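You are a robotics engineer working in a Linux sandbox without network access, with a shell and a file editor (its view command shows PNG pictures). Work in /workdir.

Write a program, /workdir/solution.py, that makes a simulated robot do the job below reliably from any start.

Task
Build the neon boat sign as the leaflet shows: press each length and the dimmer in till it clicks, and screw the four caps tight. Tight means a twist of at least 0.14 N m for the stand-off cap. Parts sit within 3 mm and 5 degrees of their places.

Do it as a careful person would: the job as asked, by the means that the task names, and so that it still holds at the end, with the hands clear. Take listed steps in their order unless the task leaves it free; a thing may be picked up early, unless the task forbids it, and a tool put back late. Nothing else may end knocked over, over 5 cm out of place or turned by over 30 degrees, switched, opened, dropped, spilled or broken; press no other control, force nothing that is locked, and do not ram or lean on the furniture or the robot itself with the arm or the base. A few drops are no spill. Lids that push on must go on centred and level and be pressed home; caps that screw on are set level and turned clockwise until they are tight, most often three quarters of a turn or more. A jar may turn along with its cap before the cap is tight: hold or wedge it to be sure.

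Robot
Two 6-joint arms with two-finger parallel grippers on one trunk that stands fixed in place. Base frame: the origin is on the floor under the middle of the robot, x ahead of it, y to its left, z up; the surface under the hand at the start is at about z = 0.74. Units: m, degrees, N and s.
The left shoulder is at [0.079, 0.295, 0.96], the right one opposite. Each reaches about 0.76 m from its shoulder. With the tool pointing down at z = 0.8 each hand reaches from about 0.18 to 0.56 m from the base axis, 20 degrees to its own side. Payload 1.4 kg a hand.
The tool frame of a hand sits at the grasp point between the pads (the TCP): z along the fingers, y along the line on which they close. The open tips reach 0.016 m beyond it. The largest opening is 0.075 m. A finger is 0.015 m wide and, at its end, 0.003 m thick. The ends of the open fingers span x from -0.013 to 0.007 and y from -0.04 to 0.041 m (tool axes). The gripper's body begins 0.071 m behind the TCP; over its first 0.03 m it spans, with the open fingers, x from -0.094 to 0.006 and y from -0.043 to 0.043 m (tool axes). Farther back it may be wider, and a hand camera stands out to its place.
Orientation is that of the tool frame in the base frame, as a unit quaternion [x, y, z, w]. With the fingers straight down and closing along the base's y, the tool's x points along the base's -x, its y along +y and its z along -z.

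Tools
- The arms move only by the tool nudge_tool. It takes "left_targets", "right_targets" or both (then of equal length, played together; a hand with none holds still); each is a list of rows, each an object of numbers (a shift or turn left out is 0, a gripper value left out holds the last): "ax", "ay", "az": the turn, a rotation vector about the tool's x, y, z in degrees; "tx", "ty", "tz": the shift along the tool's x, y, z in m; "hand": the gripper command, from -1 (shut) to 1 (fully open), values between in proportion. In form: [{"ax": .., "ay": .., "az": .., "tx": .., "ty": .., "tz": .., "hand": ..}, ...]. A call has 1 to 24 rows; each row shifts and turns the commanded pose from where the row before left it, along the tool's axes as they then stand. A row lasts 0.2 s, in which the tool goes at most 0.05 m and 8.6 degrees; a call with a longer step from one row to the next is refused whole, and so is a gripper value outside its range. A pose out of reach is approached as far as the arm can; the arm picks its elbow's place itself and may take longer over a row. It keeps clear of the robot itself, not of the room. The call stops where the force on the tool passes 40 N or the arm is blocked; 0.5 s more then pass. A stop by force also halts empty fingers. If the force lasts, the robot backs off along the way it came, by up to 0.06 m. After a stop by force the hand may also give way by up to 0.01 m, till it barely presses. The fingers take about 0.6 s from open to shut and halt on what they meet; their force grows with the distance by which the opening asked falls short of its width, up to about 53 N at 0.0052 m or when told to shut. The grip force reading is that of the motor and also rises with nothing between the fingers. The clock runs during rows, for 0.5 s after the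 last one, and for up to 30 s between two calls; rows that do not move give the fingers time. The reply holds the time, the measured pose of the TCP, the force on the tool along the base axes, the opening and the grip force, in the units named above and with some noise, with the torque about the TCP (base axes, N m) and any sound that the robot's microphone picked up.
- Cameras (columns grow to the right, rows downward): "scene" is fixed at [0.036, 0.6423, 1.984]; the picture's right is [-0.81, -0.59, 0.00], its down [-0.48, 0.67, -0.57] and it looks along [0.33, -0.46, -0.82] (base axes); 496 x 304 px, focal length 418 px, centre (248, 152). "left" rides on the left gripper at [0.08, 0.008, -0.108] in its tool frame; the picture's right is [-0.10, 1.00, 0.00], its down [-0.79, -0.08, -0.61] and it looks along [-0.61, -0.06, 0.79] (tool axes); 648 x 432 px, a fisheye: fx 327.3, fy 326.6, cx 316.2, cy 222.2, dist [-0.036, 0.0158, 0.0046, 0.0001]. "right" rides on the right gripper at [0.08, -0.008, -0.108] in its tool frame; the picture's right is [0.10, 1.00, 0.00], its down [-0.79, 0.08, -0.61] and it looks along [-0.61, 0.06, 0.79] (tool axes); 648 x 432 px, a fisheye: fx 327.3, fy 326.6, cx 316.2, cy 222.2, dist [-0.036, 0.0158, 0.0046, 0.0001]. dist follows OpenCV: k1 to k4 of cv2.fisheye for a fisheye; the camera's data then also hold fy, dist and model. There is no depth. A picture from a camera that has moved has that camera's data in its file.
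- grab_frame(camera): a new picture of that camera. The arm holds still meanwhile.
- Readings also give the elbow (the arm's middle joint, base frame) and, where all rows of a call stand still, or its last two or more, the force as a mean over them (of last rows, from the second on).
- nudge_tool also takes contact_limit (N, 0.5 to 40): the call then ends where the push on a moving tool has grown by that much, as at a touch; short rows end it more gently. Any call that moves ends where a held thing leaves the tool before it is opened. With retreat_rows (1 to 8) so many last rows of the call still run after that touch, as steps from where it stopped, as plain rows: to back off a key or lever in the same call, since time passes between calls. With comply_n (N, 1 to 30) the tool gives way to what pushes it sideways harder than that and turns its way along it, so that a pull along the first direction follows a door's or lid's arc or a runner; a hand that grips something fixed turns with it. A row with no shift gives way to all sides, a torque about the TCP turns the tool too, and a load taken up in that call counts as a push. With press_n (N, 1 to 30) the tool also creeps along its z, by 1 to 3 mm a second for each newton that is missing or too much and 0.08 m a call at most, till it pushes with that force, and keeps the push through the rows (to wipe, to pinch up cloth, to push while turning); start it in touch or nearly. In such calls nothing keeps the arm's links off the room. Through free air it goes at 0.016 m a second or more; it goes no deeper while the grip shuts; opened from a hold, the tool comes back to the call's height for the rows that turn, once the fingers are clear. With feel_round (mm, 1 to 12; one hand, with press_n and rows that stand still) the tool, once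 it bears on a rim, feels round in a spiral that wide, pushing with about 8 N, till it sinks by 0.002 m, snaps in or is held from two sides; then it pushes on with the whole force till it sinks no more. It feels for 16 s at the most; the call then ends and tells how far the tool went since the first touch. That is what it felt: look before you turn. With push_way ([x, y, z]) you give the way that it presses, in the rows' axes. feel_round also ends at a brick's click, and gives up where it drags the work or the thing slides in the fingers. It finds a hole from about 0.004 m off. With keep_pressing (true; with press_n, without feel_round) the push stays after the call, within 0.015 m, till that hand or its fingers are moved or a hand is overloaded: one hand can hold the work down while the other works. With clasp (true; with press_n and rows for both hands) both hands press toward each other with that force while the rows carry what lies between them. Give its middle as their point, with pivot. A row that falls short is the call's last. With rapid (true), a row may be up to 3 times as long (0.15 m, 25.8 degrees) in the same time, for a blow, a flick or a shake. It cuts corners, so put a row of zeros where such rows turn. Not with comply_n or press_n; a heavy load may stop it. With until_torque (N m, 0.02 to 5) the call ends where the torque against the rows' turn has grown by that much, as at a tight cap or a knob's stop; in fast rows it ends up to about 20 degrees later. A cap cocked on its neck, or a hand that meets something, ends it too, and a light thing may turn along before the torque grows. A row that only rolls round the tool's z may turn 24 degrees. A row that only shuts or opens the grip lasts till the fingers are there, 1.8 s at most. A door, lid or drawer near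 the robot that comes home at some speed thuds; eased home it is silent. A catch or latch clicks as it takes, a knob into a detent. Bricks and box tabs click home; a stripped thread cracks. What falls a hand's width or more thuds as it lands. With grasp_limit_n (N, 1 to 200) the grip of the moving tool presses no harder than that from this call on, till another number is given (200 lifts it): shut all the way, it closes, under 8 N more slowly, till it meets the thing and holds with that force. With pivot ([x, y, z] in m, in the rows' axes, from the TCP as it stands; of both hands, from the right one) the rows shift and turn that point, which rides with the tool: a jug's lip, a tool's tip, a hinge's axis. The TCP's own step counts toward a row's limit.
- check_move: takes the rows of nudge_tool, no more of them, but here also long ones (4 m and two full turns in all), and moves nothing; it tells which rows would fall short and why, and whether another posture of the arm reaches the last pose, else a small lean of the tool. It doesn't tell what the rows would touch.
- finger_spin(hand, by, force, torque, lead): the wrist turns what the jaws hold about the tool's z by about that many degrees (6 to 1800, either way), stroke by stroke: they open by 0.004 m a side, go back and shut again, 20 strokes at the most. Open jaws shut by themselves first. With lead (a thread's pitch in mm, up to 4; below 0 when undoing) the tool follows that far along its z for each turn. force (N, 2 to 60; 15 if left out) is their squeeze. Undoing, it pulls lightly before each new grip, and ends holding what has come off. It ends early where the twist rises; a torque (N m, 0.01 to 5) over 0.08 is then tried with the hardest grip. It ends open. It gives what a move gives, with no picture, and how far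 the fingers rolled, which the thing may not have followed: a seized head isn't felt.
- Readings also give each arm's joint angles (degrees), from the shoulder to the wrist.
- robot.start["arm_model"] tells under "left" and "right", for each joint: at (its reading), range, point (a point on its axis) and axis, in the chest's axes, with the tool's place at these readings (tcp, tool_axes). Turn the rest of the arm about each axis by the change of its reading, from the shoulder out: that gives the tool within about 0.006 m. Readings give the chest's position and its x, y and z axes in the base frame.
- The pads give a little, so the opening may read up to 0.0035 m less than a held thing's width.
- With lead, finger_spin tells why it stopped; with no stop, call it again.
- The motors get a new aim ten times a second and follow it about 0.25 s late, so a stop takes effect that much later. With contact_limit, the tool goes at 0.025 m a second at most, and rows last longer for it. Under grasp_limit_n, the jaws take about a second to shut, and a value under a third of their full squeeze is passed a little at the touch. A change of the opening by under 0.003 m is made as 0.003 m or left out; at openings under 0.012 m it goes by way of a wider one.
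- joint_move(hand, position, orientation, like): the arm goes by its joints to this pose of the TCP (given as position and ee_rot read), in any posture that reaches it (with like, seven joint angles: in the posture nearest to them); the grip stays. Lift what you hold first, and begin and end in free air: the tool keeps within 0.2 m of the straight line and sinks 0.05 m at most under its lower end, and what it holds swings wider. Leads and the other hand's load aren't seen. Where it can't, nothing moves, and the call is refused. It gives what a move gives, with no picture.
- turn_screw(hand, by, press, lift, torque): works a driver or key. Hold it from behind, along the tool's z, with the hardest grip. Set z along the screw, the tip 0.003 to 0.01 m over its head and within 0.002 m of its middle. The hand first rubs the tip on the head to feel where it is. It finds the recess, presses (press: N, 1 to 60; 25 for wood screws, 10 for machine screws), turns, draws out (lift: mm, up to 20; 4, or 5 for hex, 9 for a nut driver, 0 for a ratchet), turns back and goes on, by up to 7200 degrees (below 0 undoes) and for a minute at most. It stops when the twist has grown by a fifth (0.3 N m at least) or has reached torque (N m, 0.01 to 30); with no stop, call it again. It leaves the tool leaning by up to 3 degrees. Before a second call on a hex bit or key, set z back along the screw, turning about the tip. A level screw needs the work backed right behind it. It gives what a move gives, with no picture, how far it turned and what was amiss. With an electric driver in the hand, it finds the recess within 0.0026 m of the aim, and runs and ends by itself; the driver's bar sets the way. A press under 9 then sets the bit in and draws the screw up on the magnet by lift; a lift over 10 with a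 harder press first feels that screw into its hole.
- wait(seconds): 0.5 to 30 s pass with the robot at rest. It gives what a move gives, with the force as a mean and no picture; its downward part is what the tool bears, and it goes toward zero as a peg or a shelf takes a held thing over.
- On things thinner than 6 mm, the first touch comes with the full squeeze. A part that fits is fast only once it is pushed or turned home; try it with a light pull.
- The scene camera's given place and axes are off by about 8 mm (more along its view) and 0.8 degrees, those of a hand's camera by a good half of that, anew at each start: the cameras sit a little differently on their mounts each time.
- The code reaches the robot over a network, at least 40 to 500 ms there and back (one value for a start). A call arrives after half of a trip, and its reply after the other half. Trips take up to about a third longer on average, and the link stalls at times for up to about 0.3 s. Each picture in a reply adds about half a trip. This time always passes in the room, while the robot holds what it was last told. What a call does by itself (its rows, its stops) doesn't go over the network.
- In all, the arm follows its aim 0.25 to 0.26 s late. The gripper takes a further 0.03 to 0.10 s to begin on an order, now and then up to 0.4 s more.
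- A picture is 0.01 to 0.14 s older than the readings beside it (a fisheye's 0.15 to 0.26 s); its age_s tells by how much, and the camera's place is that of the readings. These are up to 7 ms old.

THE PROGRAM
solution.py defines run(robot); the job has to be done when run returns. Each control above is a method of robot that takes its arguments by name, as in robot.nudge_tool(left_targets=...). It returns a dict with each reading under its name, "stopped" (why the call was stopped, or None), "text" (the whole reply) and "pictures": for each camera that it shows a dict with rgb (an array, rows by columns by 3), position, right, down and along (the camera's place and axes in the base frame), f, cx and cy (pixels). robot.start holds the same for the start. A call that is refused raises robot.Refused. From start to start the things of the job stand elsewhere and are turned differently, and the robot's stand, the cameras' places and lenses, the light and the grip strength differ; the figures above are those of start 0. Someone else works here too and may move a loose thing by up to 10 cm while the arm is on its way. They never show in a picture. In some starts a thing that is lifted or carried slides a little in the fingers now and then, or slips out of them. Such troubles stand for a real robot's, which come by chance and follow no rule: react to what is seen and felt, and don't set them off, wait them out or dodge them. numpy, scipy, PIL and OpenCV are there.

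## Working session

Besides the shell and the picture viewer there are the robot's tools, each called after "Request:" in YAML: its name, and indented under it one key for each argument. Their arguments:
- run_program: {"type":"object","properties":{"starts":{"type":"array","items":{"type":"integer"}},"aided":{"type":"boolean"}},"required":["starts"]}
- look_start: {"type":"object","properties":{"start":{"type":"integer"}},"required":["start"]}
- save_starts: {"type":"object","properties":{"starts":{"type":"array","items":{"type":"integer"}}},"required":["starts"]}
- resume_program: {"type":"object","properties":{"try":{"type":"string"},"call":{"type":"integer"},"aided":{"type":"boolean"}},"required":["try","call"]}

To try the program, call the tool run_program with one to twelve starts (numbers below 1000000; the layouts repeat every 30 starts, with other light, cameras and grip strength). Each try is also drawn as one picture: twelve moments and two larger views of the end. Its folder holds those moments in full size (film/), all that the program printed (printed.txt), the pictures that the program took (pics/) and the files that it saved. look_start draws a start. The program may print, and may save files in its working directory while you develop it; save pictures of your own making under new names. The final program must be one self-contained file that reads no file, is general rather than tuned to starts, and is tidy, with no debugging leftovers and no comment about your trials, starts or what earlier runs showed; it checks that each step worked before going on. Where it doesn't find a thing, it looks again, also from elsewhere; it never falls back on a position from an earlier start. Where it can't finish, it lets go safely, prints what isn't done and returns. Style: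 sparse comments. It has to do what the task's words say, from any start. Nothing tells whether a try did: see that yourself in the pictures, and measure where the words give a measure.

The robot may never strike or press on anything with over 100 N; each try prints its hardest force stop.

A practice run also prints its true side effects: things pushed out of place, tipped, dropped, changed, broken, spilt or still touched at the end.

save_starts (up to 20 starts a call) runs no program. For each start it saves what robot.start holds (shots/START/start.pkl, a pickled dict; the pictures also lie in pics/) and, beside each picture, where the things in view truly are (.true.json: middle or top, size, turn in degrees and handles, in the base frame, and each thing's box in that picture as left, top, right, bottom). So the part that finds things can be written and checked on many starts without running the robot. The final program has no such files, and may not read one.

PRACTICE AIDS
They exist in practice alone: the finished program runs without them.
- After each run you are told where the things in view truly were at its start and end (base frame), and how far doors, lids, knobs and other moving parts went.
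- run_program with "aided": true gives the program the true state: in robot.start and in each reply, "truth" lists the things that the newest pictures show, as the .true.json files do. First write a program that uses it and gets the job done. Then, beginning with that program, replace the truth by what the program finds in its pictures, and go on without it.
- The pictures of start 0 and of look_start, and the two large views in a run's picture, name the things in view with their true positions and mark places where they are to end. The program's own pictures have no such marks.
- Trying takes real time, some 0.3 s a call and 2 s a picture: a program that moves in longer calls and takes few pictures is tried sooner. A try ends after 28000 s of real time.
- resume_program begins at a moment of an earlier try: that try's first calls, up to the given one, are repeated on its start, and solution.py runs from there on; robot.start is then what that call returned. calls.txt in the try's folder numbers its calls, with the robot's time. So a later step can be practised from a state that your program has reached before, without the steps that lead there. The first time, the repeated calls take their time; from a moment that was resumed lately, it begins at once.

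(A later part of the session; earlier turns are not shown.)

```bash
cd /workdir; cat src/80_work.py
```

```text
# ---------------------------------------------------------------- picking and placing

GRIP_FORCE = 45
RAKE_DEPTH = 0.022  # aimed so far below the table, the soft arm bears on it with a few newtons
IN_GRIP = (0.0012, 0.0008, 0.0012, 1.5, 1.5, 2.5)
BETWEEN_LOOKS = (0.0013, 0.0013, 0.0013, 0.2, 0.2, 1.5)
SLID, CAP_SLID = (0.006, 0.004, 0.006, 10, 10, 5), (0.003, 0.003, 0.003, 3, 3, 1)


def way_out(tool):
    """Upward along the plane of the pads."""
    closing = tool[:3, 1]
    return unit(UP - closing * closing[2])


def fingertips(arm):
    return apply(arm.tool, (0, 0, 0.014))


def bear_on(arm, touch):
    """Sets the fingertips on a part with a light push; gives how far below it they are aimed."""
    arm.settle(arm.raised(touch, 0.006), arm.aiming_weights([fingertips(arm)]), 2)
    depth = 0.003 + 0.025 * jacobian(arm.hand, arm.q)[2, 1] ** 2
    arm.sink_to(touch, depth)
    return depth


def fills_grip(arm, span):
    return max(span - 0.011, 0.003) < arm.width < span + 0.004


def least_share(thing):
    """How much of a loose part's outline has to show."""
    return 0.5 if thing.shape.name == 'cap' else 0.55 if is_raised(thing.pose) else 0.7


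class Handler(Cell):
    """Moves loose parts about."""

    def widest_opening(self, arm, tool, least):
        relief = Relief(self.bench)
        room = relief.clearance(arm, tool, least)
        for extra in (0.012, 0.008, 0.004):
            if all(relief.clearance(arm, tool, least + e) >= min(room, 0.001) for e in np.arange(0.002, extra + 0.003, 0.002)):
                return least + extra
        return least

    def confirm(self, thing, picture, fit):
        """Brings a part's pose up to date; if the fit does not show it, the part has to be found anew."""
        log('  spot',picture.number,thing.shape.name,fit.count,'%.2f'%fit.share,'sd %.1f'%(1000*np.sqrt(np.trace(fit.covariance[:2,:2]))),untwist(inv(thing.pose)@fit.pose)*S6) #dbg
        raised = is_raised(thing.pose)
        if fit.share < least_share(thing) or np.sqrt(np.trace(fit.covariance[:2, :2])) > (0.01 if raised else 0.0065):
            self.misses.append(thing.pose[:3, 3])
            self.bench.forget(thing)
            self.bench.note(picture)
            raise Trouble('the %s does not lie where it was seen' % thing.shape.name)
        thing.pose, thing.distance = settled(fit.pose), norm(fit.pose[:3, 3] - picture.camera[:3, 3])

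    def find_foot(self, thing, contrary):
        """Looks at a length on its side from beside it, to tell its sharp-edged foot from its rounded top."""
        def rate_eyes(eyes):
            x, y, z = apply(inv(thing.pose), eyes).T
            return ((np.degrees(np.arctan2(abs(y), z)) - 43) / 6) ** 2 + (x / 0.12) ** 2

        picture = self.view_part(self.nearest_arm(thing.pose[:3, 3]), thing, rate_eyes)
        if picture:
            facing = thing.pose @ pose(turn(2, 0 if apply(inv(thing.pose), picture.camera[:3, 3])[1] > 0 else 180))
            _, (_, toward), (_, away) = fit_resting(self.bench.past_board(picture, thing), thing.shape, facing, WIDE)
            log('  FOOT',picture.number,'eye',apply(inv(thing.pose),picture.camera[:3,3])*1000,[round(float(f.misfit*f.visible),1) for f in (toward,away)],contrary) #dbg
            fit = toward if shows_crease(picture, thing.shape, toward.pose) != contrary else away
            fit.share = max(toward.share, away.share)
            self.confirm(thing, picture, fit)
        thing.foot_known = True

    def overlook(self, arm, thing, tool):
        """Takes a picture of a part from a little behind a pose of the hand, and steep enough to tell distances."""
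        tilt, back = grid(np.arange(0, 46, 7.5), (0.05, 0.07, 0.09, 0.12)).T
        tools = tool @ pose(turn(1, tilt)) @ pose(None, np.outer(back, -UP))
        eyes = (tools @ arm.mount)[:, :3, 3]
        slant = angle_between(eyes - tool[:3, 3], UP)
        cost = (strain(arm, tools, 0) / 2 + ((slant - 35).clip(0) / 8) ** 2 + (tilt / 25) ** 2 + ((back - 0.09) / 0.02) ** 2
                + HIDDEN * self.bench.hidden(eyes, thing))
        cost[clearances(Relief(self.bench), arm, tools, WIDE_OPEN, np.isfinite(cost)) < 0.015] = np.inf
        log('  overlook slant %.0f tilt %.0f back %.2f cost %.1f'%(slant[cost.argmin()],tilt[cost.argmin()],back[cost.argmin()],cost.min())) #dbg
        self.travel(arm, [tools[cost.argmin()] if np.isfinite(cost.min()) else shifted(tool, HOVER * UP)], WIDE_OPEN)
        return arm.look()

    def locate(self, thing, picture, leeway=0.012):
        """Gives a part's pose as this picture shows it, and that pose's covariance."""
        expected = thing.pose
        ways = fit_resting(self.bench.past_board(picture, thing), thing.shape, expected, WIDE)
        log('  ways',[round(float(f.misfit*f.visible),1) for _,f in ways]) #dbg
        shape, fit = likeliest(ways, thing.shape)
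        self.confirm(thing, picture, fit)
        if shape is not thing.shape:
            thing.shape, thing.foot_known = shape, False
            raise Trouble('the %s rests on another side than expected' % shape.name)
        fit = ways[shape is not shape.upright][1]
        lies = pose(expected[:3, :3], fit.pose[:3, 3]) if shape.name == 'cap' else fit.pose
        thing.pose = settled(lies)
        if norm(apply(expected, shape.line) - apply(thing.pose, shape.line)).max() > leeway:
            raise Trouble('the %s has moved' % shape.name)
        return lies, fit.covariance

    def approach(self, move):
        """Brings the hand to just over a part, by two pictures; gives the part's pose as this arm sees it."""
        arm, thing, shape = move.arm, move.thing, move.thing.shape
        first = self.overlook(arm, thing, thing.pose @ move.hold)
        lies, covariance = self.locate(thing, first)
        tool = lies @ move.hold
        opening = move.opening if move.squared is None else self.widest_opening(arm, thing.pose @ move.hold, move.opening)
        way = way_out(tool)
        arm.glide(arm.joints(np.array([shifted(tool, 0.04 * way), arm.near(tool, 0.02 * way)])), opening)
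        for reaches in ((8, 5, 3), WIDE):
            second = self.bench.past_board(arm.look(), thing)
            if is_raised(lies):
                fit = fit_shape([first, second], shape, lies, (0.006, 0.006, 0.006, 5, 5, 3), (12, *reaches))
            else:
                fit = fit_shape([second], shape, lies, covariance + variances(BETWEEN_LOOKS), reaches)
            log('  close',fit.count,'%.2f'%fit.share,untwist(inv(lies)@fit.pose)*S6,'open',opening,'z %.1f'%(1000*(fit.pose[2,3]-TABLE_Z))) #dbg
            if fit.share > 0.75 * least_share(thing) and norm(fit.pose[:3, 3] - lies[:3, 3]) < 0.015:
                return fit.pose
        raise Trouble('the %s has moved' % shape.name)

    def roll_over(self, move):
        """Sets one fingertip on a length that lies on its side and spreads the fingers, which tips it onto its foot."""
        arm, thing = move.arm, move.thing
        lies = self.approach(move)
        touch = lies @ move.hold
        bear_on(arm, touch)
        log('  touch miss',apply(inv(lies),arm.tool[:3,3])*1000-move.hold[:3,3]*1000,'F',arm.force) #dbg
        self.bench.remove(thing)
        thing = Thing(thing.shape.upright, thing.pose @ pose(None, (0, 0.0135, 0)))
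        self.bench.things.append(thing)
        arm.send(np.linspace(arm.aim, arm.aim + arm.nod(arm.q, 0.005), len(SPREAD))[1:], SPREAD[1:])
        onward = np.degrees(np.linalg.lstsq(jacobian(arm.hand, arm.q), np.r_[0.01 * lies[:3, 1], 0, 0, 0], 0.02)[0])
        for _ in range(3):
            log('  drag miss',apply(inv(lies),arm.tool[:3,3])*1000-move.hold[:3,3]*1000,'tip z %.1f'%(1000*apply(inv(lies) @ arm.tool, fingers(arm.width))[:, 2].min()),'F',arm.force) #dbg
            if apply(inv(lies) @ arm.tool, fingers(arm.width))[:, 2].min() > 0.007:  # the fingertip is still on top
                arm.send(np.linspace(arm.aim, arm.aim + onward, 3)[1:])
            else: break #dbg
        arm.glide(arm.joints(np.array([shifted(touch, height * UP) for height in (0.015, HOVER)])))
        self.locate(thing, self.overlook(arm, thing, shifted(touch, lies[:3, 1] * 0.012)), np.inf)
        log('  ROLLED') #dbg

    def rake_in(self, move):
        """Sets the shut fingertips down beyond a part, and draws it toward the arm."""
        arm, thing = move.arm, move.thing
        picture = self.view_from_above(arm, thing)
        if picture:
            self.locate(thing, picture)
        start, end = thing.pose @ move.hold, thing.pose @ move.spot
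        self.travel(arm, [arm.raised(start, height) for height in (HOVER + 0.01, 0.025)], 0)
        arm.sink_to(start, RAKE_DEPTH)
        log('  rake miss',arm.miss(start)*S6,'F',arm.force,true_of(self.robot,thing.shape.name)) #dbg
        arm.look() #dbg
        self.bench.forget(thing)
        thing.pose = shifted(thing.pose, 0.6 * (end - start)[:3, 3])
        self.last_seen = thing.pose[:3, 3]
        pressed = arm.joints(blend(start, end, 14)) + arm.nod(arm.q, RAKE_DEPTH)
        arm.glide(np.r_[pressed, arm.joints(np.array([shifted(end, height * UP) for height in (0, 0.02, HOVER)]))])
        picture = self.view_from_above(arm, thing)
        if picture:
            self.bench.note(picture)
        log('  RAKED',[(t.shape.name,t.pose[:3,3]) for t in self.bench.things if t.shape.upright is thing.shape.upright],true_of(self.robot,thing.shape.name)) #dbg

    def close_on(self, arm, shape, lies, hold, leeway, deep=False):
        """Comes down around a part and grips it; gives how far the hand was off along its pads."""
        tool = lies @ hold
        arm.ease(tool)
        arm.settle(tool, tries=3)
        if deep:
            arm.sink_to(tool, 0.005)
        log('  grip miss',arm.miss(tool)*S6) #dbg
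        miss = arm.miss(tool)[:3]
        if max(abs(miss @ tool[:3, 1]), 1.4 * -miss[2], norm(miss) / 2) > leeway:
            raise Trouble('the fingers do not get round the %s' % shape.name)
        along_pads = untwist(inv(tool) @ arm.tool) * (1, 0, 1, 0, 1, 0)
        arm.grip(0, grasp_limit_n=GRIP_FORCE)
        if not fills_grip(arm, shape.span(hold)):
            raise Trouble('the fingers have missed the %s' % shape.name)
        return twist(along_pads)

    def take(self, move):
        arm, thing = move.arm, move.thing
        raised = is_raised(thing.pose)
        deep = move.kind == 'carry' and not raised and angle_between(move.hold[:3, 2], -UP) > 30  # heights are less sure then
        off = self.close_on(arm, thing.shape, self.approach(move), move.hold, 0.009 if raised else 0.006, deep)
        self.grasp = self.first_grasp = move.squared @ off
        self.bench.remove(thing)
        self.held = thing
        arm.glide(arm.joints(np.array([shifted(arm.tool, HOVER * UP)])))
        self.check_hold(arm, arm.look())

    @property
    def span(self):
        return self.held.shape.span(self.grasp)

    def check_hold(self, arm, picture):
        """Finds how the part sits in the fingers; gives its pose and its shape as squashed by them."""
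        def attempt(scale, spreads, reaches):
            shape = held.squashed(self.grasp, scale)
            return fit_shape([picture], shape, arm.tool @ inv(self.first_grasp), spreads, reaches,
                             apply(self.grasp, (0, 0, 0.012)), arm.tool @ inv(self.grasp)), shape

        def doubt(attempted):
            return 4 * attempted[0].misfit * attempted[0].visible + attempted[0].surprise

        held = self.held.shape
        if not fills_grip(arm, self.span):
            raise Trouble('the %s has slipped out' % held.name)
        squash = (arm.width + 0.0008) / self.span
        scales = (1,) if held.name == 'cap' else (1, 0.96, 0.92) if squash > 0.85 else squash + np.array([0, -0.04, 0.04])
        wide = CAP_SLID if held.name == 'cap' else SLID
        SHOTS[-1].update(held=held.name,grasp=self.grasp,first=self.first_grasp,side=held is not held.upright) #dbg
        best = min((attempt(s, IN_GRIP, r) for s in scales for r in ((4, 3, 3), (10, 6, 4, 3, 3))), key=doubt)
        slid = min((attempt(s, wide, (18, 14, 10, 6, 4, 3, 3)) for s in scales), key=doubt)
        log('  hold',picture.number,'w %.1f'%(arm.width*1000),best[0].count,'%.2f %.2f'%(best[0].share,slid[0].share),'doubt %.0f %.0f'%(doubt(best),doubt(slid)),untwist(self.first_grasp@inv(arm.tool)@best[0].pose)*S6) #dbg
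        better = slid[0].share > max(best[0].share + 0.08, 0.65 * (held.name == 'cap')) or best[0].surprise > 40
        if better and doubt(slid) < doubt(best) - 40:
            log('  SLID',untwist(self.first_grasp@inv(arm.tool)@slid[0].pose)*S6) #dbg
            best, self.first_grasp = slid, inv(slid[0].pose) @ arm.tool
        self.grasp = inv(best[0].pose) @ arm.tool
        return best[0].pose, best[1]

    def back_out(self, arm):
        tool, way = arm.tool, way_out(arm.tool)
        arm.ease(shifted(tool, 0.008 * way))
        arm.glide(arm.joints(np.array([shifted(tool, 0.016 * way), shifted(tool, 0.016 * way + 0.026 * UP)])))

    def let_go(self, arm, opening):
        self.held = None
        arm.grip(opening)
        self.back_out(arm)

    def put(self, arm, spot):
        thing = self.held
        tool = spot @ set_down(thing.shape, self.grasp)
        self.travel(arm, [shifted(tool, HOVER * UP), arm.near(tool, 0.016 * UP)])
        self.check_hold(arm, arm.look())
        tool = spot @ set_down(thing.shape, self.grasp)
        arm.ease(shifted(tool, -0.006 * UP))
        log('  put miss',arm.miss(tool)*S6,'F',arm.force) #dbg
        if arm.miss(tool)[2] < -0.008:
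            raise Trouble('something is in the way of the %s' % thing.shape.name)
        lies = arm.tool @ inv(self.grasp)
        thing.pose, thing.distance, thing.foot_known = flat_pose(*lies[:2, 3], TABLE_Z, yaw_of(lies)), 0.6, False
        self.bench.things.append(thing)
        self.let_go(arm, self.span + 0.012)

    def set_aside(self, arm):
        """Puts what the hand holds on a free spot of the table."""
        shape = self.held.shape
        spots, crowded = self.bench.free_spots(shape)
        tools = spots @ set_down(shape, self.grasp)
        cost = crowded + strain(arm, tools) + 3 * norm(tools[:, :3, 3] - arm.tool[:3, 3]) + self.random.random(len(tools)) / 2
        best = np.argsort(cost)[:min(np.isfinite(cost).sum(), 300)]
        best = best[Relief(self.bench).clearance(arm, shifted(tools[best], 0.004 * UP), self.span + 0.012) > 0]
        if not len(best):
            raise Trouble('there is no room for the %s' % shape.name)
        self.put(arm, spots[best[0]])


# ---------------------------------------------------------------- fitting parts to the board

PRESSES = (23, 32, 38)  # N
ENTRY = 0.007  # how far over its seat a part meets the clips' lead-ins
ON_TOP = 0.008  # and how far over it the part rests on the clips
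NUDGES = (0, -0.0017, 0.0017, -0.0032, 0.0032)


def key_points(place):
    """Where a part has to go in: at its ends and its clips."""
    return np.r_[place.shape.line[[0, -1]], np.c_[place.clips, np.zeros(len(place.clips))]]


def line_of_sight(arm, board):
    """The way from the camera to the fingertips, in the board's axes, for each metre over the ground."""
    ray = (fingertips(arm) - apply(arm.tool, arm.mount[:3, 3])) @ board[:3, :3]
    return ray / norm(ray[:2])


class Fitter(Handler):
    def sight(self, arm, board, picture=None, just_seen=False):
        """Finds the held part and the board in one picture; gives the board's pose as this arm sees it."""
        picture = picture or arm.look()
        held = [self.check_hold(arm, picture)] if self.held else []
        SHOTS[-1].update(board=board,states=[p.state for p in self.bench.places]) #dbg
        for reaches, least in (((8, 5, 3, 3), 0.45), ((*WIDE, 3), 0.52)):
            fit = fit_board(picture, self.bench.places, board, (0.004, 0.004, 0.003, 1, 1, 1), reaches, held)
            log('  board',picture.number,fit.count,'%.2f'%fit.share,untwist(inv(board)@fit.pose)*S6,'sd',np.sqrt(np.diag(fit.covariance))[:3]*1000) #dbg
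            if fit.share > least:
                return fit.pose
        if just_seen and picture.camera[2, 3] < BOARD_Z + 0.06:  # from so low it shows little
            return board
        self.board_in_doubt = True
        raise Trouble('the board is not where it was')

    def come_over(self, arm, tool, above, opening=None):
        """Goes to a pose above one on the board, and notes if the board has shifted."""
        board = self.bench.board
        self.travel(arm, [shifted(board @ tool, HOVER * UP), above], opening)
        seen = self.sight(arm, board)
        if norm((seen @ tool - board @ tool)[:2, 3]) > 0.003:
            log('  BOARD SHIFTED') #dbg
            self.calibration.move_board(seen)
        return seen

    def hover(self, arm, seat):
        """The pose from which the shoulder lowers the held part into the lead-ins, just clear of the clips."""
        entry = shifted(seat @ self.grasp, ENTRY * UP)
        lowest = apply(arm.raised(entry, 0.01) @ inv(self.grasp), self.held.shape.points)[:, 2].min()
        return arm.raised(entry, 0.01 + seat[2, 3] - SEAT_HEIGHT + CLIP_HEIGHT + 0.005 - lowest)

    def line_up(self, arm, place, board, seat):
        weights = arm.aiming_weights(apply(arm.tool @ inv(self.grasp), key_points(place)))
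        arm.settle(self.hover(arm, board @ seat), weights, 2.5, 2)
        board = self.sight(arm, board, just_seen=True)
        arm.settle(self.hover(arm, board @ seat), weights, 1.5, 5)
        log('  hover miss',arm.miss(self.hover(arm, board@seat))*S6,'worst %.1f'%abs(weights@arm.miss(self.hover(arm, board@seat))).max()) #dbg
        return board

    def gauge(self, arm, place, board, seat):
        """Looks how far the held part's ends and clip points are from their places; gives the board's pose too."""
        points = key_points(place)
        if self.clicked:
            return board, 0 * points
        board = self.sight(arm, board, just_seen=True)
        off = apply(inv(board) @ arm.tool @ inv(self.grasp), points) - apply(seat, points)
        log('  off',off.T.ravel()*1000,'F',arm.force,true_of(self.robot,place.shape.name)) #dbg
        return board, off

    def press(self, arm, middle):
        """Presses a gripped part harder and harder till the click, at last leaning over beyond its middle."""
        beyond, most = middle + 0.8 * (middle - fingertips(arm)) * (1, 1, 0), arm.steady_force(middle) - 0.2
        pushes = [(middle, min(force, most)) for before, force in zip((0, *PRESSES), PRESSES) if before + 2 < most]
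        self.push_till_click(arm, pushes + [(beyond, min(PRESSES[-1], most - 1))] * int(norm(beyond - middle) > 0.004))

    def push_till_click(self, arm, pushes):
        with contextlib.suppress(Trouble):
            for point, force in pushes:
                if not self.clicked:
                    arm.push(point, force)

    def note_click(self, place):
        clicked = self.clicked
        self.listen_anew()
        if clicked and place.shape.name != 'cap':
            place.state = 'seated'

    def bring(self, arm, place):
        """Carries the held part over its place; gives the board's pose, and the part's pose on the board."""
        cost, seat, short = (a[0] for a in rate_seats(self.bench, Relief(self.bench), arm, place, self.grasp[None]))
        if not np.isfinite(cost):
            raise Trouble('the %s cannot be seated from this grip' % place.shape.name)
        above, seat = arm.raised(shifted(seat @ self.grasp, ENTRY * UP), 0.016), inv(self.bench.board) @ seat
        self.listen_anew()
        return self.come_over(arm, seat @ self.grasp, above), seat, short

    def leave(self, arm, place, board):
        place.state, place.turned = 'loose', 0
        self.let_go(arm, self.widest_opening(arm, self.bench.board @ inv(board) @ arm.tool, self.span + 0.006))
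        self.note_click(place)
        log('  end',self.robot.time) #dbg

    def seat(self, arm, places):
        """Lowers the held part into the first place that it fits, and presses it in."""
        place, nudges = places[0], [0, *NUDGES]
        board, seat, short = self.bring(arm, place)
        for attempt, nudge in enumerate(nudges):
            ray = line_of_sight(arm, board)
            aimed = shifted(seat, nudge * ray * (1, 1, 0))
            board = self.line_up(arm, place, board, aimed)
            if place.shape.name == 'wave' and arm.width < 0.009 and len(places) > 1:  # it fills the grip only over its own place
                log('  WRONG TWIN') #dbg
                self.held.misfits.append(place)
                return self.seat(arm, places[1:])
            arm.sink_to(board @ seat @ self.grasp, -0.003)
            board, off = self.gauge(arm, place, board, seat)
            if not self.clicked and off[:, 2].mean() < max(0.007, short + 0.0025):
                self.press(arm, apply(board @ seat, place.shape.centre))
                log('  PRESSED',place.shape.name,self.clicked,'short %.1f'%(short*1000)) #dbg
                board, off = self.gauge(arm, place, board, seat)
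            if off[:, 2].max() < 0.006:
                return self.leave(arm, place, board)
            if attempt == 0:  # heights and distances along the line of sight err together
                nudges[1] = np.clip((off[:, 2].mean() - ON_TOP) / ray[2], -0.003, 0.003)
            arm.sink_to(self.hover(arm, board @ aimed), 0)
        raise Trouble('the %s does not go into its place' % place.shape.name)

    def lies_in_place(self, place):
        """Looks at a part that has not clicked. One that lies amiss, or resists every press, is to be taken out again."""
        shape, seat = place.shape, self.bench.board @ place.seat
        arm = self.nearest_arm(seat[:3, 3])
        picture = self.view_from_above(arm, Thing(shape, seat))
        if not picture:
            return True
        seat = self.sight(arm, self.bench.board, picture) @ place.seat
        fits = [fit_shape([picture], shape, shifted(seat, 0.003 * UP), (0.005, 0.005, 0.003, 8, 8, 6), r) for r in (WIDE[2:], WIDE)]
        fit = min(fits, key=lambda fit: fit.misfit)
        off = apply(inv(seat) @ fit.pose, key_points(place)) - key_points(place)
        log('  LIES',picture.number,shape.name,fit.count,'%.2f'%fit.share,off.T.ravel()*1000,true_of(self.robot,shape.name)) #dbg
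        if fit.share < 0.5 and place.tries > 2:
            place.state, self.last_seen = 'empty', seat[:3, 3]
            self.dropped.add(shape)
        elif fit.share >= 0.5 and (norm(off[:, :2]).max() > 0.0035 or place.tries == 6):
            place.state = 'empty'
            self.bench.things.append(Thing(shape, fit.pose, 0.2))
        return place.state != 'empty'

    def press_again(self, move, place):
        """Presses a part that lies loose between its clips: with the fingertips on its top, or with a new grip."""
        arm, tool = move.arm, place.seat @ move.hold
        log('TOP',place.shape.name,arm.hand,move.kind,move.opening,move.hold[:3,3]*1000,'cost %.1f'%move.cost,'tilt %.0f'%angle_between(tool[:3,2],-UP),'t',self.robot.time,'call',self.robot.count) #dbg
        board = self.come_over(arm, tool, arm.near(self.bench.board @ tool, 0.02 * UP), move.opening)
        if move.kind == 'poke':
            arm.settle(arm.raised(shifted(board @ tool, 0.002 * UP), 0.008), arm.aiming_weights([fingertips(arm)]), 2)
            arm.sink_to(board @ tool, 0.002)
            log('  touch',(apply(inv(board),arm.tool[:3,3])-tool[:3,3])*1000,'F',arm.force) #dbg
            forces = min(PRESSES[0], arm.steady_force(fingertips(arm)) - 0.2), PRESSES[-1] + 2 * min(place.tries - 1, 3)
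            self.push_till_click(arm, [(fingertips(arm), force) for force in forces])
        else:
            arm.settle(arm.near(board @ tool, 0.02 * UP), tries=2)
            self.close_on(arm, place.shape, shifted(board @ place.seat, MM * UP), move.hold, 0.006)
            self.press(arm, apply(board @ place.seat, place.shape.centre))
            arm.grip(move.opening)
        log('  PRESSED',place.shape.name,self.clicked) #dbg
        self.back_out(arm)
        self.note_click(place)
        if place.state != 'seated':
            raise Trouble('the %s does not click' % place.shape.name)
```

```bash
cd /workdir; cat src/70_hands.py src/85_caps.py src/90_job.py
```

```text
# ---------------------------------------------------------------- getting about and looking

HOME = np.array([0.0, 5, 5, 75, 0, 0])
GAZE = unit(np.array([0, -0.2, 1]))  # toward the free part of a hand's picture
FARTHER = np.array([0, 0.04, 0.09])
HIDDEN = 12  # the cost of a view in which the board hides a part
VIEW_ANGLES = grid(np.arange(-90, 91, 15), np.arange(-30, 46, 7.5), np.arange(-24, 25, 12))


class Cell:
    """Both arms at the bench."""

    def __init__(self, robot):
        self.robot, self.sounds = robot, []
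        self.arms = {hand: Arm(robot, hand, self.sounds) for hand in SIDE}
        self.calibration = Calibration(self.arms)
        self.bench = Bench(self.calibration)
        self.busy, self.held, self.grasp, self.first_grasp = self.arms['left'], None, None, None
        self.board_in_doubt, self.misses, self.dropped, self.last_seen = False, [], set(), TABLE[:3, 3]
        self.random = np.random.default_rng(0)

    @property
    def clicked(self):
        return bool(self.sounds) and self.sounds[-1][0] == 'snap'

    def listen_anew(self):
        """Forgets what has been heard. A pop before any click means that a part near the hand has come out of its clips."""
        seated = [place for place in self.bench.places if place.state == 'seated' and place.shape.name != 'cap']
        if seated and self.sounds and self.sounds[0][0] == 'pop':
            min(seated, key=lambda p: norm(apply(self.bench.board @ p.seat, p.shape.line) - self.sounds[0][1]).min()).state = 'loose'
        self.sounds.clear()

    def load(self, tools):
        return apply(tools @ inv(self.grasp), self.held.shape.points[::7])

    def route(self, arm, goal):
        """A joint path that keeps the hand and its load off the things on the table, and off the robot."""
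        def room(q):
            tools = arm.tool_at(q)
            below = relief.clearance(arm, tools, arm.width)
            if self.held:
                below = np.minimum(below, relief.room_below(relief.fine, self.load(tools)))
            return np.c_[below, off_body(arm.hand, q) + 0.01]

        relief = Relief(self.bench)
        ends = np.array([arm.q, goal])
        first, last = np.minimum(room(ends) - 0.004, 0.03)
        for drawn in sorted(grid(*[(0, 0.2, 0.5, 1)] * 2), key=sum):
            needs = (first, np.minimum(np.maximum(first, last) + 0.03 * drawn.any(), 0.03), last)
            path = np.r_[ends[:1], ends + drawn[:, None] * (HOME - ends) * (0, 1, 1, 1, 1, 0), ends[1:]]
            if all(np.all(room(np.linspace(a, b, int(abs(b - a).max() / 2) + 2)) > need) for a, b, need in zip(path, path[1:], needs)):
                break
        return [b for a, b in zip(path, path[1:]) if abs(b - a).max() > 0.01] or [goal]

    def park(self, arm):
        parked = HOME + (60 * SIDE[arm.hand], 0, 0, 0, 0, 0)
        if abs(arm.q - parked).max() > 5:
            arm.glide(self.route(arm, parked))

    def travel(self, arm, tools, opening=None):
        """Goes to the first of the poses and on through the others, with the other arm out of the way."""
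        goals = arm.joints(np.array(tools))
        if np.isnan(goals).any():
            raise Trouble('a pose is out of reach')
        self.busy = arm
        for other in self.arms.values():
            if other is not arm:
                self.park(other)
        arm.glide([*self.route(arm, goals[0]), *goals[1:]], opening)

    def view(self, arm, point, distance, wish=(0, -10, 0), room=0.04, rate_eyes=None):
        """Takes a picture of a point, with the tool's heading, pitch and roll near those wished for.
        Of several distances it likes the first best."""
        point, angles = np.array(point, float), np.tile(VIEW_ANGLES, (np.size(distance), 1))
        away, distance = point - arm_root(arm.hand), np.repeat(distance, len(VIEW_ANGLES))
        heading, pitch, roll = angles.T
        rot = turn(2, np.degrees(np.arctan2(away[1], away[0])) + heading) @ turn(1, -pitch) @ turn(0, roll) @ DOWN @ arm.mount[:3, :3]
        eyes = point - distance[:, None] * (rot @ GAZE)
        tools = pose(rot, eyes) @ inv(arm.mount)
        cost = strain(arm, tools, 0) + norm((angles - wish) / (45, 20, 20)) ** 2 + ((distance - distance[0]) / 0.025) ** 2
        cost += rate_eyes(eyes) if rate_eyes else 0
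        hidden = np.all(abs(np.linspace(eyes, point, 12)) < np.add(BASE_CORNER, 0.02), -1).any(0)
        cost[hidden | (clearances(Relief(self.bench), arm, tools, WIDE_OPEN, np.isfinite(cost)) < room)] = np.inf
        with contextlib.suppress(Trouble):
            if np.isfinite(cost.min()):
                self.travel(arm, [tools[cost.argmin()]], None if self.held else WIDE_OPEN)
                return arm.look()
        return None

    def view_part(self, arm, thing, rate_eyes):
        return self.view(arm, thing.pose[:3, 3], max(0.13 + thing.shape.radius, 0.18) + FARTHER, room=0.02,
                         rate_eyes=lambda eyes: rate_eyes(eyes) + HIDDEN * self.bench.hidden(eyes, thing))

    def view_from_above(self, arm, thing):
        return self.view_part(arm, thing, lambda eyes: (angle_between(eyes - thing.pose[:3, 3], UP) / 16) ** 2)

    def nearest_arm(self, point):
        return self.arms['left' if point[1] > 0 else 'right']

    def survey(self):
        """Looks over the table, and calibrates each camera on its fingers and each arm on the board."""
        pictures = []
        for arm in self.arms.values():
            side = SIDE[arm.hand]
            spots = ((0.36, 0.55), (0.6, 0.55), (0.6, 0.27), (0.33, 0.25), (0.3, 0), (0.47, 0))
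            own = [p for p in (self.view(arm, (x, side * y, TABLE_Z), 0.37) for x, y in spots) if p]
            self.find_mount(arm, own)
            self.calibrate(arm, own)
            pictures += own
        for picture in pictures:
            picture.place(self.arms[picture.hand].tool_at(picture.q))
            self.bench.note(picture)
            picture.shrink()

    def find_mount(self, arm, pictures):
        """Finds the camera on the hand; if the fingers do not stand out, it looks at them over more of the table."""
        for x, y in grid((0.55, 0.45, 0.65), (0.45, 0.3, 0.6)):
            mount = fit_mount(arm.hand, pictures) if pictures else None
            if mount is not None:
                arm.mount = mount
                for picture in pictures:
                    picture.set_mount(mount)
                    picture.shrink()
                return
            pictures += filter(None, [self.view(arm, (x, SIDE[arm.hand] * y, TABLE_Z), 0.2)])
        raise Trouble('the %s camera does not show the fingers' % arm.hand)

    def add_board_view(self, picture):
        """Finds the board near where it is expected, or else anywhere."""
        picture.place(self.arms[picture.hand].tool_at(picture.q))
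        fit = self.calibration.views and find_board_near(picture, self.bench.places, [self.bench.board])
        fit = fit or search_board(picture, self.bench.places)
        if fit:
            self.calibration.add(picture, fit)
        picture.shrink()
        return bool(fit)

    def board_views(self, arm):
        for heading, x, y in grid((0, 40), (0.45, 0.38, 0.52), (-0.05, -0.18, 0.08)):
            picture = self.view(arm, (x, y, TABLE_Z), 0.34, (SIDE[arm.hand] * heading, -10, 0))
            if picture:
                yield picture
        raise Trouble('the board is nowhere to be seen')

    def find_board_again(self, arm):
        for picture in self.board_views(arm):
            fit = search_board(picture, self.bench.places)
            closer = fit and self.view(arm, fit.pose[:3, 3], 0.25)
            fit = closer and find_board_near(closer, self.bench.places, [fit.pose])
            if fit:
                self.calibration.move_board(fit.pose)
                self.board_in_doubt = False
                self.bench.note(picture)
                return

    def calibrate(self, arm, pictures):
        side = SIDE[arm.hand]
        if not sum(self.add_board_view(p) for p in pictures[:-4:-1]):
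            any(map(self.add_board_view, self.board_views(arm)))
        wishes = (((0, 0), (-50, 0, 0)), ((0.05, 0.05), (0, 25, 20)), ((0.03, -0.07), (0, 20, -20)),
                  ((-0.06, -0.04), (50, -10, 0)), ((-0.05, 0.07), (0, -15, 0)), ((0.02, 0.08), (70, 5, 0)))
        for (x, y), wish in wishes:
            picture = self.view(arm, self.bench.board[:3, 3] + (x, side * y, 0), 0.22, wish)
            if picture:
                self.add_board_view(picture)
# ---------------------------------------------------------------- screwing the caps tight

CAP_OPENING = 0.034
CAP_LIFT = 0.02  # takes the fingers over the cap and its neighbours
CAP_GRIP = 34  # so light that the fingers slip before a thread suffers
TIGHT = 0.17  # N m
STROKE_STEP = 7.5
LEAST_TURN, USUAL_TURN, MOST_TURN = 900, 1040, 1700  # degrees that a cap takes from its stud's tip to tight
CAP_NUDGES = np.array([(-0.5, 0), (-0.5, 0), (-1.7, 0), (0.7, 0), (-0.5, 1), (-0.5, -1), (-2.9, 0), (1.9, 0),
                       (-1.7, -1.2), (0.7, 1.2), (-1.7, 1.2), (0.7, -1.2)]) * MM  # along and across the line of sight
ABOUT_CAP = np.diag(1 / np.r_[0.003, 0.003, 0.0025, np.radians([2, 2, 6])])


def longest_stroke(relief, arm, seat, hold):
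    """A cap's poses along the longest clockwise turn that the hand can give it from this grip."""
    caps = seat @ pose(turn(2, -np.arange(0, 720, STROKE_STEP)))
    free = rate(relief, arm, caps @ hold, CAP_OPENING) < 3
    run = max(np.split(np.arange(len(free)), np.flatnonzero(~free)), key=len)[1:]
    return caps[run[max(len(run) - 20, 0) // 2:][:20]]


class CapFitter(Fitter):
    def set_on_stud(self, arm, place):
        """Lowers the held cap at one spot after another, till it drops over its stud."""
        board, seat, _ = self.bring(arm, place)
        for along, across in CAP_NUDGES:
            ray = line_of_sight(arm, board)
            aimed = shifted(seat, along * ray * (1, 1, 0) + across * np.cross(UP, ray))
            board = self.line_up(arm, place, board, aimed)
            arm.sink_to(board @ seat @ self.grasp, 0.001)
            board, (off, *_) = self.gauge(arm, place, board, seat)
            log('  along %.1f across %.1f z %.1f slope %.2f'%(off[:2]@ray[:2]*1000,off@np.cross(UP,ray)*1000,off[2]*1000,ray[2])) #dbg
            if off[2] < STUD.height - 0.0027 and norm(off[:2]) < 0.006:
                return self.leave(arm, place, board)
            farther = np.clip((STUD.height - off[2]) / ray[2], -0.004, 0.004)  # it rests on the stud's tip, which tells its distance
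            self.grasp = self.first_grasp = inv(shifted(arm.tool @ inv(self.grasp), farther * board[:3, :3] @ ray)) @ arm.tool
            arm.sink_to(self.hover(arm, board @ aimed), 0)
        raise Trouble('the cap does not go onto its stud')

    def choose_stroke(self, place):
        """An arm, and its poses on the board for a long stroke; a different one at each try."""
        relief, board, options = Relief(self.bench), self.bench.board, []
        for arm, (pitch, hold) in itertools.product(self.arms.values(), zip(PITCHES, grasps_for(place.shape).tools[::2])):
            tools = longest_stroke(relief, arm, board @ place.seat, hold) @ hold
            if len(tools) > 3:
                options.append((40 / (len(tools) - 1) + (pitch / 45) ** 2 + strain(arm, tools).max() / 2, arm, inv(board) @ tools))
        if not options:
            raise Trouble('a cap is out of reach')
        _, arm, tools = sorted(options, key=lambda option: option[0])[(place.tries - 1) % min(len(options), 3)]
        return arm, tools

    def grip_cap(self, arm, place, tool):
        """Comes down around a cap that sits on its stud, and grips it."""
        for _ in range(3):
            arm.settle(arm.near(tool, CAP_LIFT * UP), ABOUT_CAP, 0.7, 3)
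            above=arm.miss(arm.near(tool, CAP_LIFT * UP)) #dbg
            arm.ease(tool)
            miss=arm.miss(tool) #dbg
            if arm.miss(tool)[2] > -0.008:
                arm.settle(tool, ABOUT_CAP, 1, 2)
            log('  cap miss',above[:3]*1000,miss[:3]*1000,arm.miss(tool)[:3]*1000) #dbg
            if norm(arm.miss(tool)[:3]) < 0.007:
                break
        else:
            raise Trouble('the fingers do not get round the cap')
        arm.grip(0, grasp_limit_n=CAP_GRIP)
        if arm.width < 0.01 and place.turned < 100 and place.tries > 1:
            place.state, self.last_seen = 'empty', tool[:3, 3]
            self.dropped.add(place.shape)
        if abs(arm.width - place.shape.width) > 0.003:
            raise Trouble('the fingers have missed the cap')

    def stroke(self, arm, axis, degrees):
        """Turns the gripped cap clockwise; gives how far it went, and whether the twist stopped it."""
        start, resisted = arm.tool, False
        spins = pose(turn(2, -np.arange(0, degrees + 1, STROKE_STEP)[1:]), -0.003 * UP)
        path = arm.joints(axis @ spins @ inv(axis) @ start)
        try:
            arm.glide(path[np.cumprod(~np.isnan(path[:, 0]), dtype=bool)], until_torque=TIGHT)
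        except Trouble as stop:
            resisted = 'torque' in str(stop)
            if not resisted:
                raise
        return -yaw_of(arm.tool @ inv(start)), resisted

    def screw_tight(self, place):
        """Turns a cap stroke by stroke, till it resists the twist again and again."""
        arm, tools = self.choose_stroke(place)
        opening = min(self.widest_opening(arm, self.bench.board @ tool, CAP_OPENING) for tool in tools[::2])
        log('CAP',arm.hand,place.seat[:2,3],'stroke',(len(tools)-1)*STROKE_STEP,'tilt %.0f'%angle_between(tools[0,:3,2],-UP),'open',opening,'t',self.robot.time,'call',self.robot.count) #dbg
        board, stops = self.come_over(arm, tools[0], arm.near(self.bench.board @ tools[0], CAP_LIFT * UP), opening), 0
        while True:
            hh=cap_height(self,board,place) #dbg
            self.grip_cap(arm, place, board @ tools[0])
            turned, resisted = self.stroke(arm, board @ place.seat, (len(tools) - 1) * STROKE_STEP)
            log('  stroke',round(turned),resisted,'sum %.0f'%place.turned,hh,'w %.1f'%(arm.width*1000),'M',arm.reply[arm.hand+'_moment'],'board',board[:2,3]*1000,'%.1f'%yaw_of(board),'t',self.robot.time) #dbg
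            place.turned += turned
            arm.grip(opening)
            stops = resisted * (1 + stops * (turned < 35))
            if stops >= (2 if place.turned > USUAL_TURN else 4) or place.turned > MOST_TURN:
                break
            done = tools[:max(round(turned / STROKE_STEP), 1)]
            back = np.r_[[shifted(arm.tool, CAP_LIFT * part * UP) for part in (0.5, 1)], shifted(board @ done[:0:-2], CAP_LIFT * UP)]
            back = arm.joints(np.r_[back, [arm.near(board @ tools[0], CAP_LIFT * UP)]])
            arm.glide(back[~np.isnan(back[:, 0])])
            board = self.sight(arm, board)
        probe(self,arm,board,place,tools,opening) #dbg
        self.back_out(arm)
        self.calibration.move_board(board)
        if not resisted or place.turned < LEAST_TURN * (place.tries < 3):
            place.turned = min(place.turned, LEAST_TURN)
            raise Trouble('the cap does not screw tight')
        place.state = 'seated'
# ---------------------------------------------------------------- the job

TRIES = 9  # setbacks allowed for each part
MOST_TIME = 5500  # s
MISHAPS = (Trouble, ValueError, cv2.error)


class Lost(Trouble):
    """No more of a kind of part can be found or reached."""


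class Job(CapFitter):
    def __init__(self, robot):
        super().__init__(robot)
        self.move, self.failed = None, []

    def choices(self, places):
        """Pairs of a loose part and a place for it: parts on the board first, then the most promising, then the closest."""
        def rank(pair):
            thing, place = pair
            misses = sum(norm(at - thing.pose[:3, 3]) < 0.02 for at in self.misses)
            beyond_reach = all(norm(homeward(arm, thing.pose)) > 0.75 for arm in self.arms.values())
            return (misses + 2 * beyond_reach - is_raised(thing.pose) * 1.6 + thing.misfits.count(place) - len(thing.misfits) / 2
                    + norm(thing.pose[:3, 3] - (self.bench.board @ place.seat)[:3, 3]) / 4)

        pairs = [(thing, place) for thing in self.bench.things for place in places if thing.shape.upright is place.shape]
        return [pair for pair in sorted(pairs, key=rank) if rank(pair) < 2.9]

    def plan(self, places):
        for thing, place in self.choices(places):
            self.last_seen = thing.pose[:3, 3]
            if thing.shape is not place.shape and not thing.foot_known:
                self.find_foot(thing, sum(move.kind == 'roll' for move in self.failed) == 5)
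            move = plan_move(self.bench, list(self.arms.values()), thing, place, self.failed)
            if move:
                return move, place
        return None

    def search(self, places):
        """Looks for a part that can be taken: from all sides where one was last seen, then all over the table."""
        last, shape = self.last_seen[:2], places[0].shape
        spots = sorted(grid((0.28, 0.46, 0.64), np.arange(-0.63, 0.64, 0.18)), key=lambda spot: norm(spot - last))
        looks = [(last, h) for h in (0, 60, -60)] + [(spot, h) for h in (0, 50) for spot in spots]
        for number, (spot, heading) in enumerate(looks):
            if number > 2 and len({thing for thing, _ in self.choices(places)}) >= len(places):
                break
            picture = self.view(self.nearest_arm(spot), (*spot, TABLE_Z + 0.01), 0.25, (heading, -10, 0))
            if picture:
                self.bench.note(picture, shape if shape in self.dropped else None)
                log('  search',picture.number,spot,[(t.shape.name,t.pose[:3,3]) for t in self.bench.things if t.shape.upright is places[0].shape],true_of(self.robot,places[0].shape.name)) #dbg
                planned = self.plan(places)
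                if planned or any(place.state == 'loose' for place in places):
                    return planned
        raise Lost('no %s can be found within reach' % shape.name)

    def fasten(self, place):
        place.tries += 1
        if place.shape.name == 'cap':
            return self.screw_tight(place)
        if not self.lies_in_place(place):
            raise Trouble('the %s does not lie in its place' % place.shape.name)
        self.move = plan_press(self.bench, self.arms.values(), place, self.failed)
        if not self.move:
            raise Trouble('there is no room to press the %s' % place.shape.name)
        self.press_again(self.move, place)

    def advance(self, places):
        """One move toward filling one of these like places."""
        planned = all(place.state == 'empty' for place in places) and (self.plan(places) or self.search(places))
        for place in places:
            if place.state == 'loose':
                return self.fasten(place)
        move, place = planned
        self.move = move
        log('MOVE',move.thing.shape.name,move.arm.hand,'cost %.1f'%move.cost,move.kind,None if move.spot is None else move.spot[:2,3],'from',move.thing.pose[:3,3],'to',place.seat[:2,3],'hold',move.hold[:3,3]*1000,'tilt %.0f'%angle_between(move.hold[:3,2],-UP),'t',self.robot.time,'call',self.robot.count) #dbg
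        if move.kind == 'roll':
            return self.roll_over(move)
        if move.kind == 'rake':
            self.failed.append(move)  # if it takes another, that had better be a different one
            return self.rake_in(move)
        self.take(move)
        if move.kind == 'carry':
            move.thing.carries += 1
            self.put(move.arm, move.spot)
        elif place.shape.name == 'cap':
            self.set_on_stud(move.arm, place)
        else:
            self.seat(move.arm, [place] + [p for p in places if p is not place and p not in move.thing.misfits])

    def give_up_hold(self, arm):
        self.dropped.add(self.held.shape.upright)
        self.last_seen, self.held = (arm.tool @ inv(self.grasp))[:3, 3], None

    def clear_hand(self, arm):
        if self.held and not fills_grip(arm, self.span):
            self.give_up_hold(arm)
        if Relief(self.bench).clearance(arm, arm.tool, arm.width) < 0.02:
            self.back_out(arm) if self.held else self.let_go(arm, arm.width + 0.008)
        if self.board_in_doubt:
            self.find_board_again(arm)
        if self.held:
            self.set_aside(arm)

    def recover(self):
        """Gets the hand empty and clear after a setback."""
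        for _ in range(3):
            with contextlib.suppress(*MISHAPS):
                return self.clear_hand(self.busy)
        if self.held:
            self.give_up_hold(self.busy)
        with contextlib.suppress(*MISHAPS):
            self.let_go(self.busy, self.busy.width + 0.012)

    def fill(self, places):
        """Works at a step of the leaflet till its places are filled, or it has failed too often."""
        self.failed, self.misses, setbacks = [], [], 0
        self.listen_anew()
        for place in places:
            place.tries = 0
        while setbacks < TRIES * len(places) and (unfilled := [p for p in places if p.state != 'seated' and p.tries < TRIES - 1]):
            if max(arm.reply['time_s'] for arm in self.arms.values()) > MOST_TIME:
                raise Trouble('the time is up')
            self.move = None
            try:
                self.advance(unfilled)
                setbacks += 0.25
            except Lost as lost:
                log('LOST',lost) #dbg
                return
            except MISHAPS as trouble:
                log('TROUBLE',trouble,'' if isinstance(trouble,Trouble) else traceback.format_exc()) #dbg
                setbacks += 1
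                self.failed += [self.move] if self.move else []
                self.recover()

    def inspect(self):
        """Looks over the board; a place that is seen to be bare has to be filled again."""
        places, counts = self.bench.places, 0
        for arm, x in itertools.product(self.arms.values(), (-0.05, 0.05)):
            picture = self.view(arm, self.bench.board[:3, 3] + (x, 0.06 * SIDE[arm.hand], 0), 0.27)
            fit = picture and fit_board(picture, places, self.bench.board, (0.004,) * 3 + (1,) * 3, (8, 5, 3, 3))
            if fit and fit.share > 0.5:
                counts = counts + np.array([coverage(picture, p.shape, fit.pose @ p.seat) for p in places])
        log('INSPECT',np.transpose(counts)) #dbg
        for place, (shown, coloured) in zip(places, counts + np.zeros((len(places), 2))):
            if place.state != 'empty' and shown > 15 and coloured < 0.15 * shown:
                place.state = 'empty'
                self.dropped.add(place.shape)

    def build(self):
        self.survey()
        steps = [list(step) for _, step in itertools.groupby(self.bench.places, lambda place: place.shape)]
        for step in steps[:-1] + steps:
            self.fill(step)
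        self.inspect()
        for step in steps:
            self.fill(step)


def run(robot):
    job = Job(robot)
    try:
        job.build()
    except MISHAPS as trouble:
        print('Stopped:', trouble)
        job.recover()
    for arm in job.arms.values():
        with contextlib.suppress(*MISHAPS):
            job.park(arm)
    undone = [place.shape.name for place in job.bench.places if place.state != 'seated']
    print('Not done: ' + ', '.join(undone) if undone else 'The sign is built.')
```

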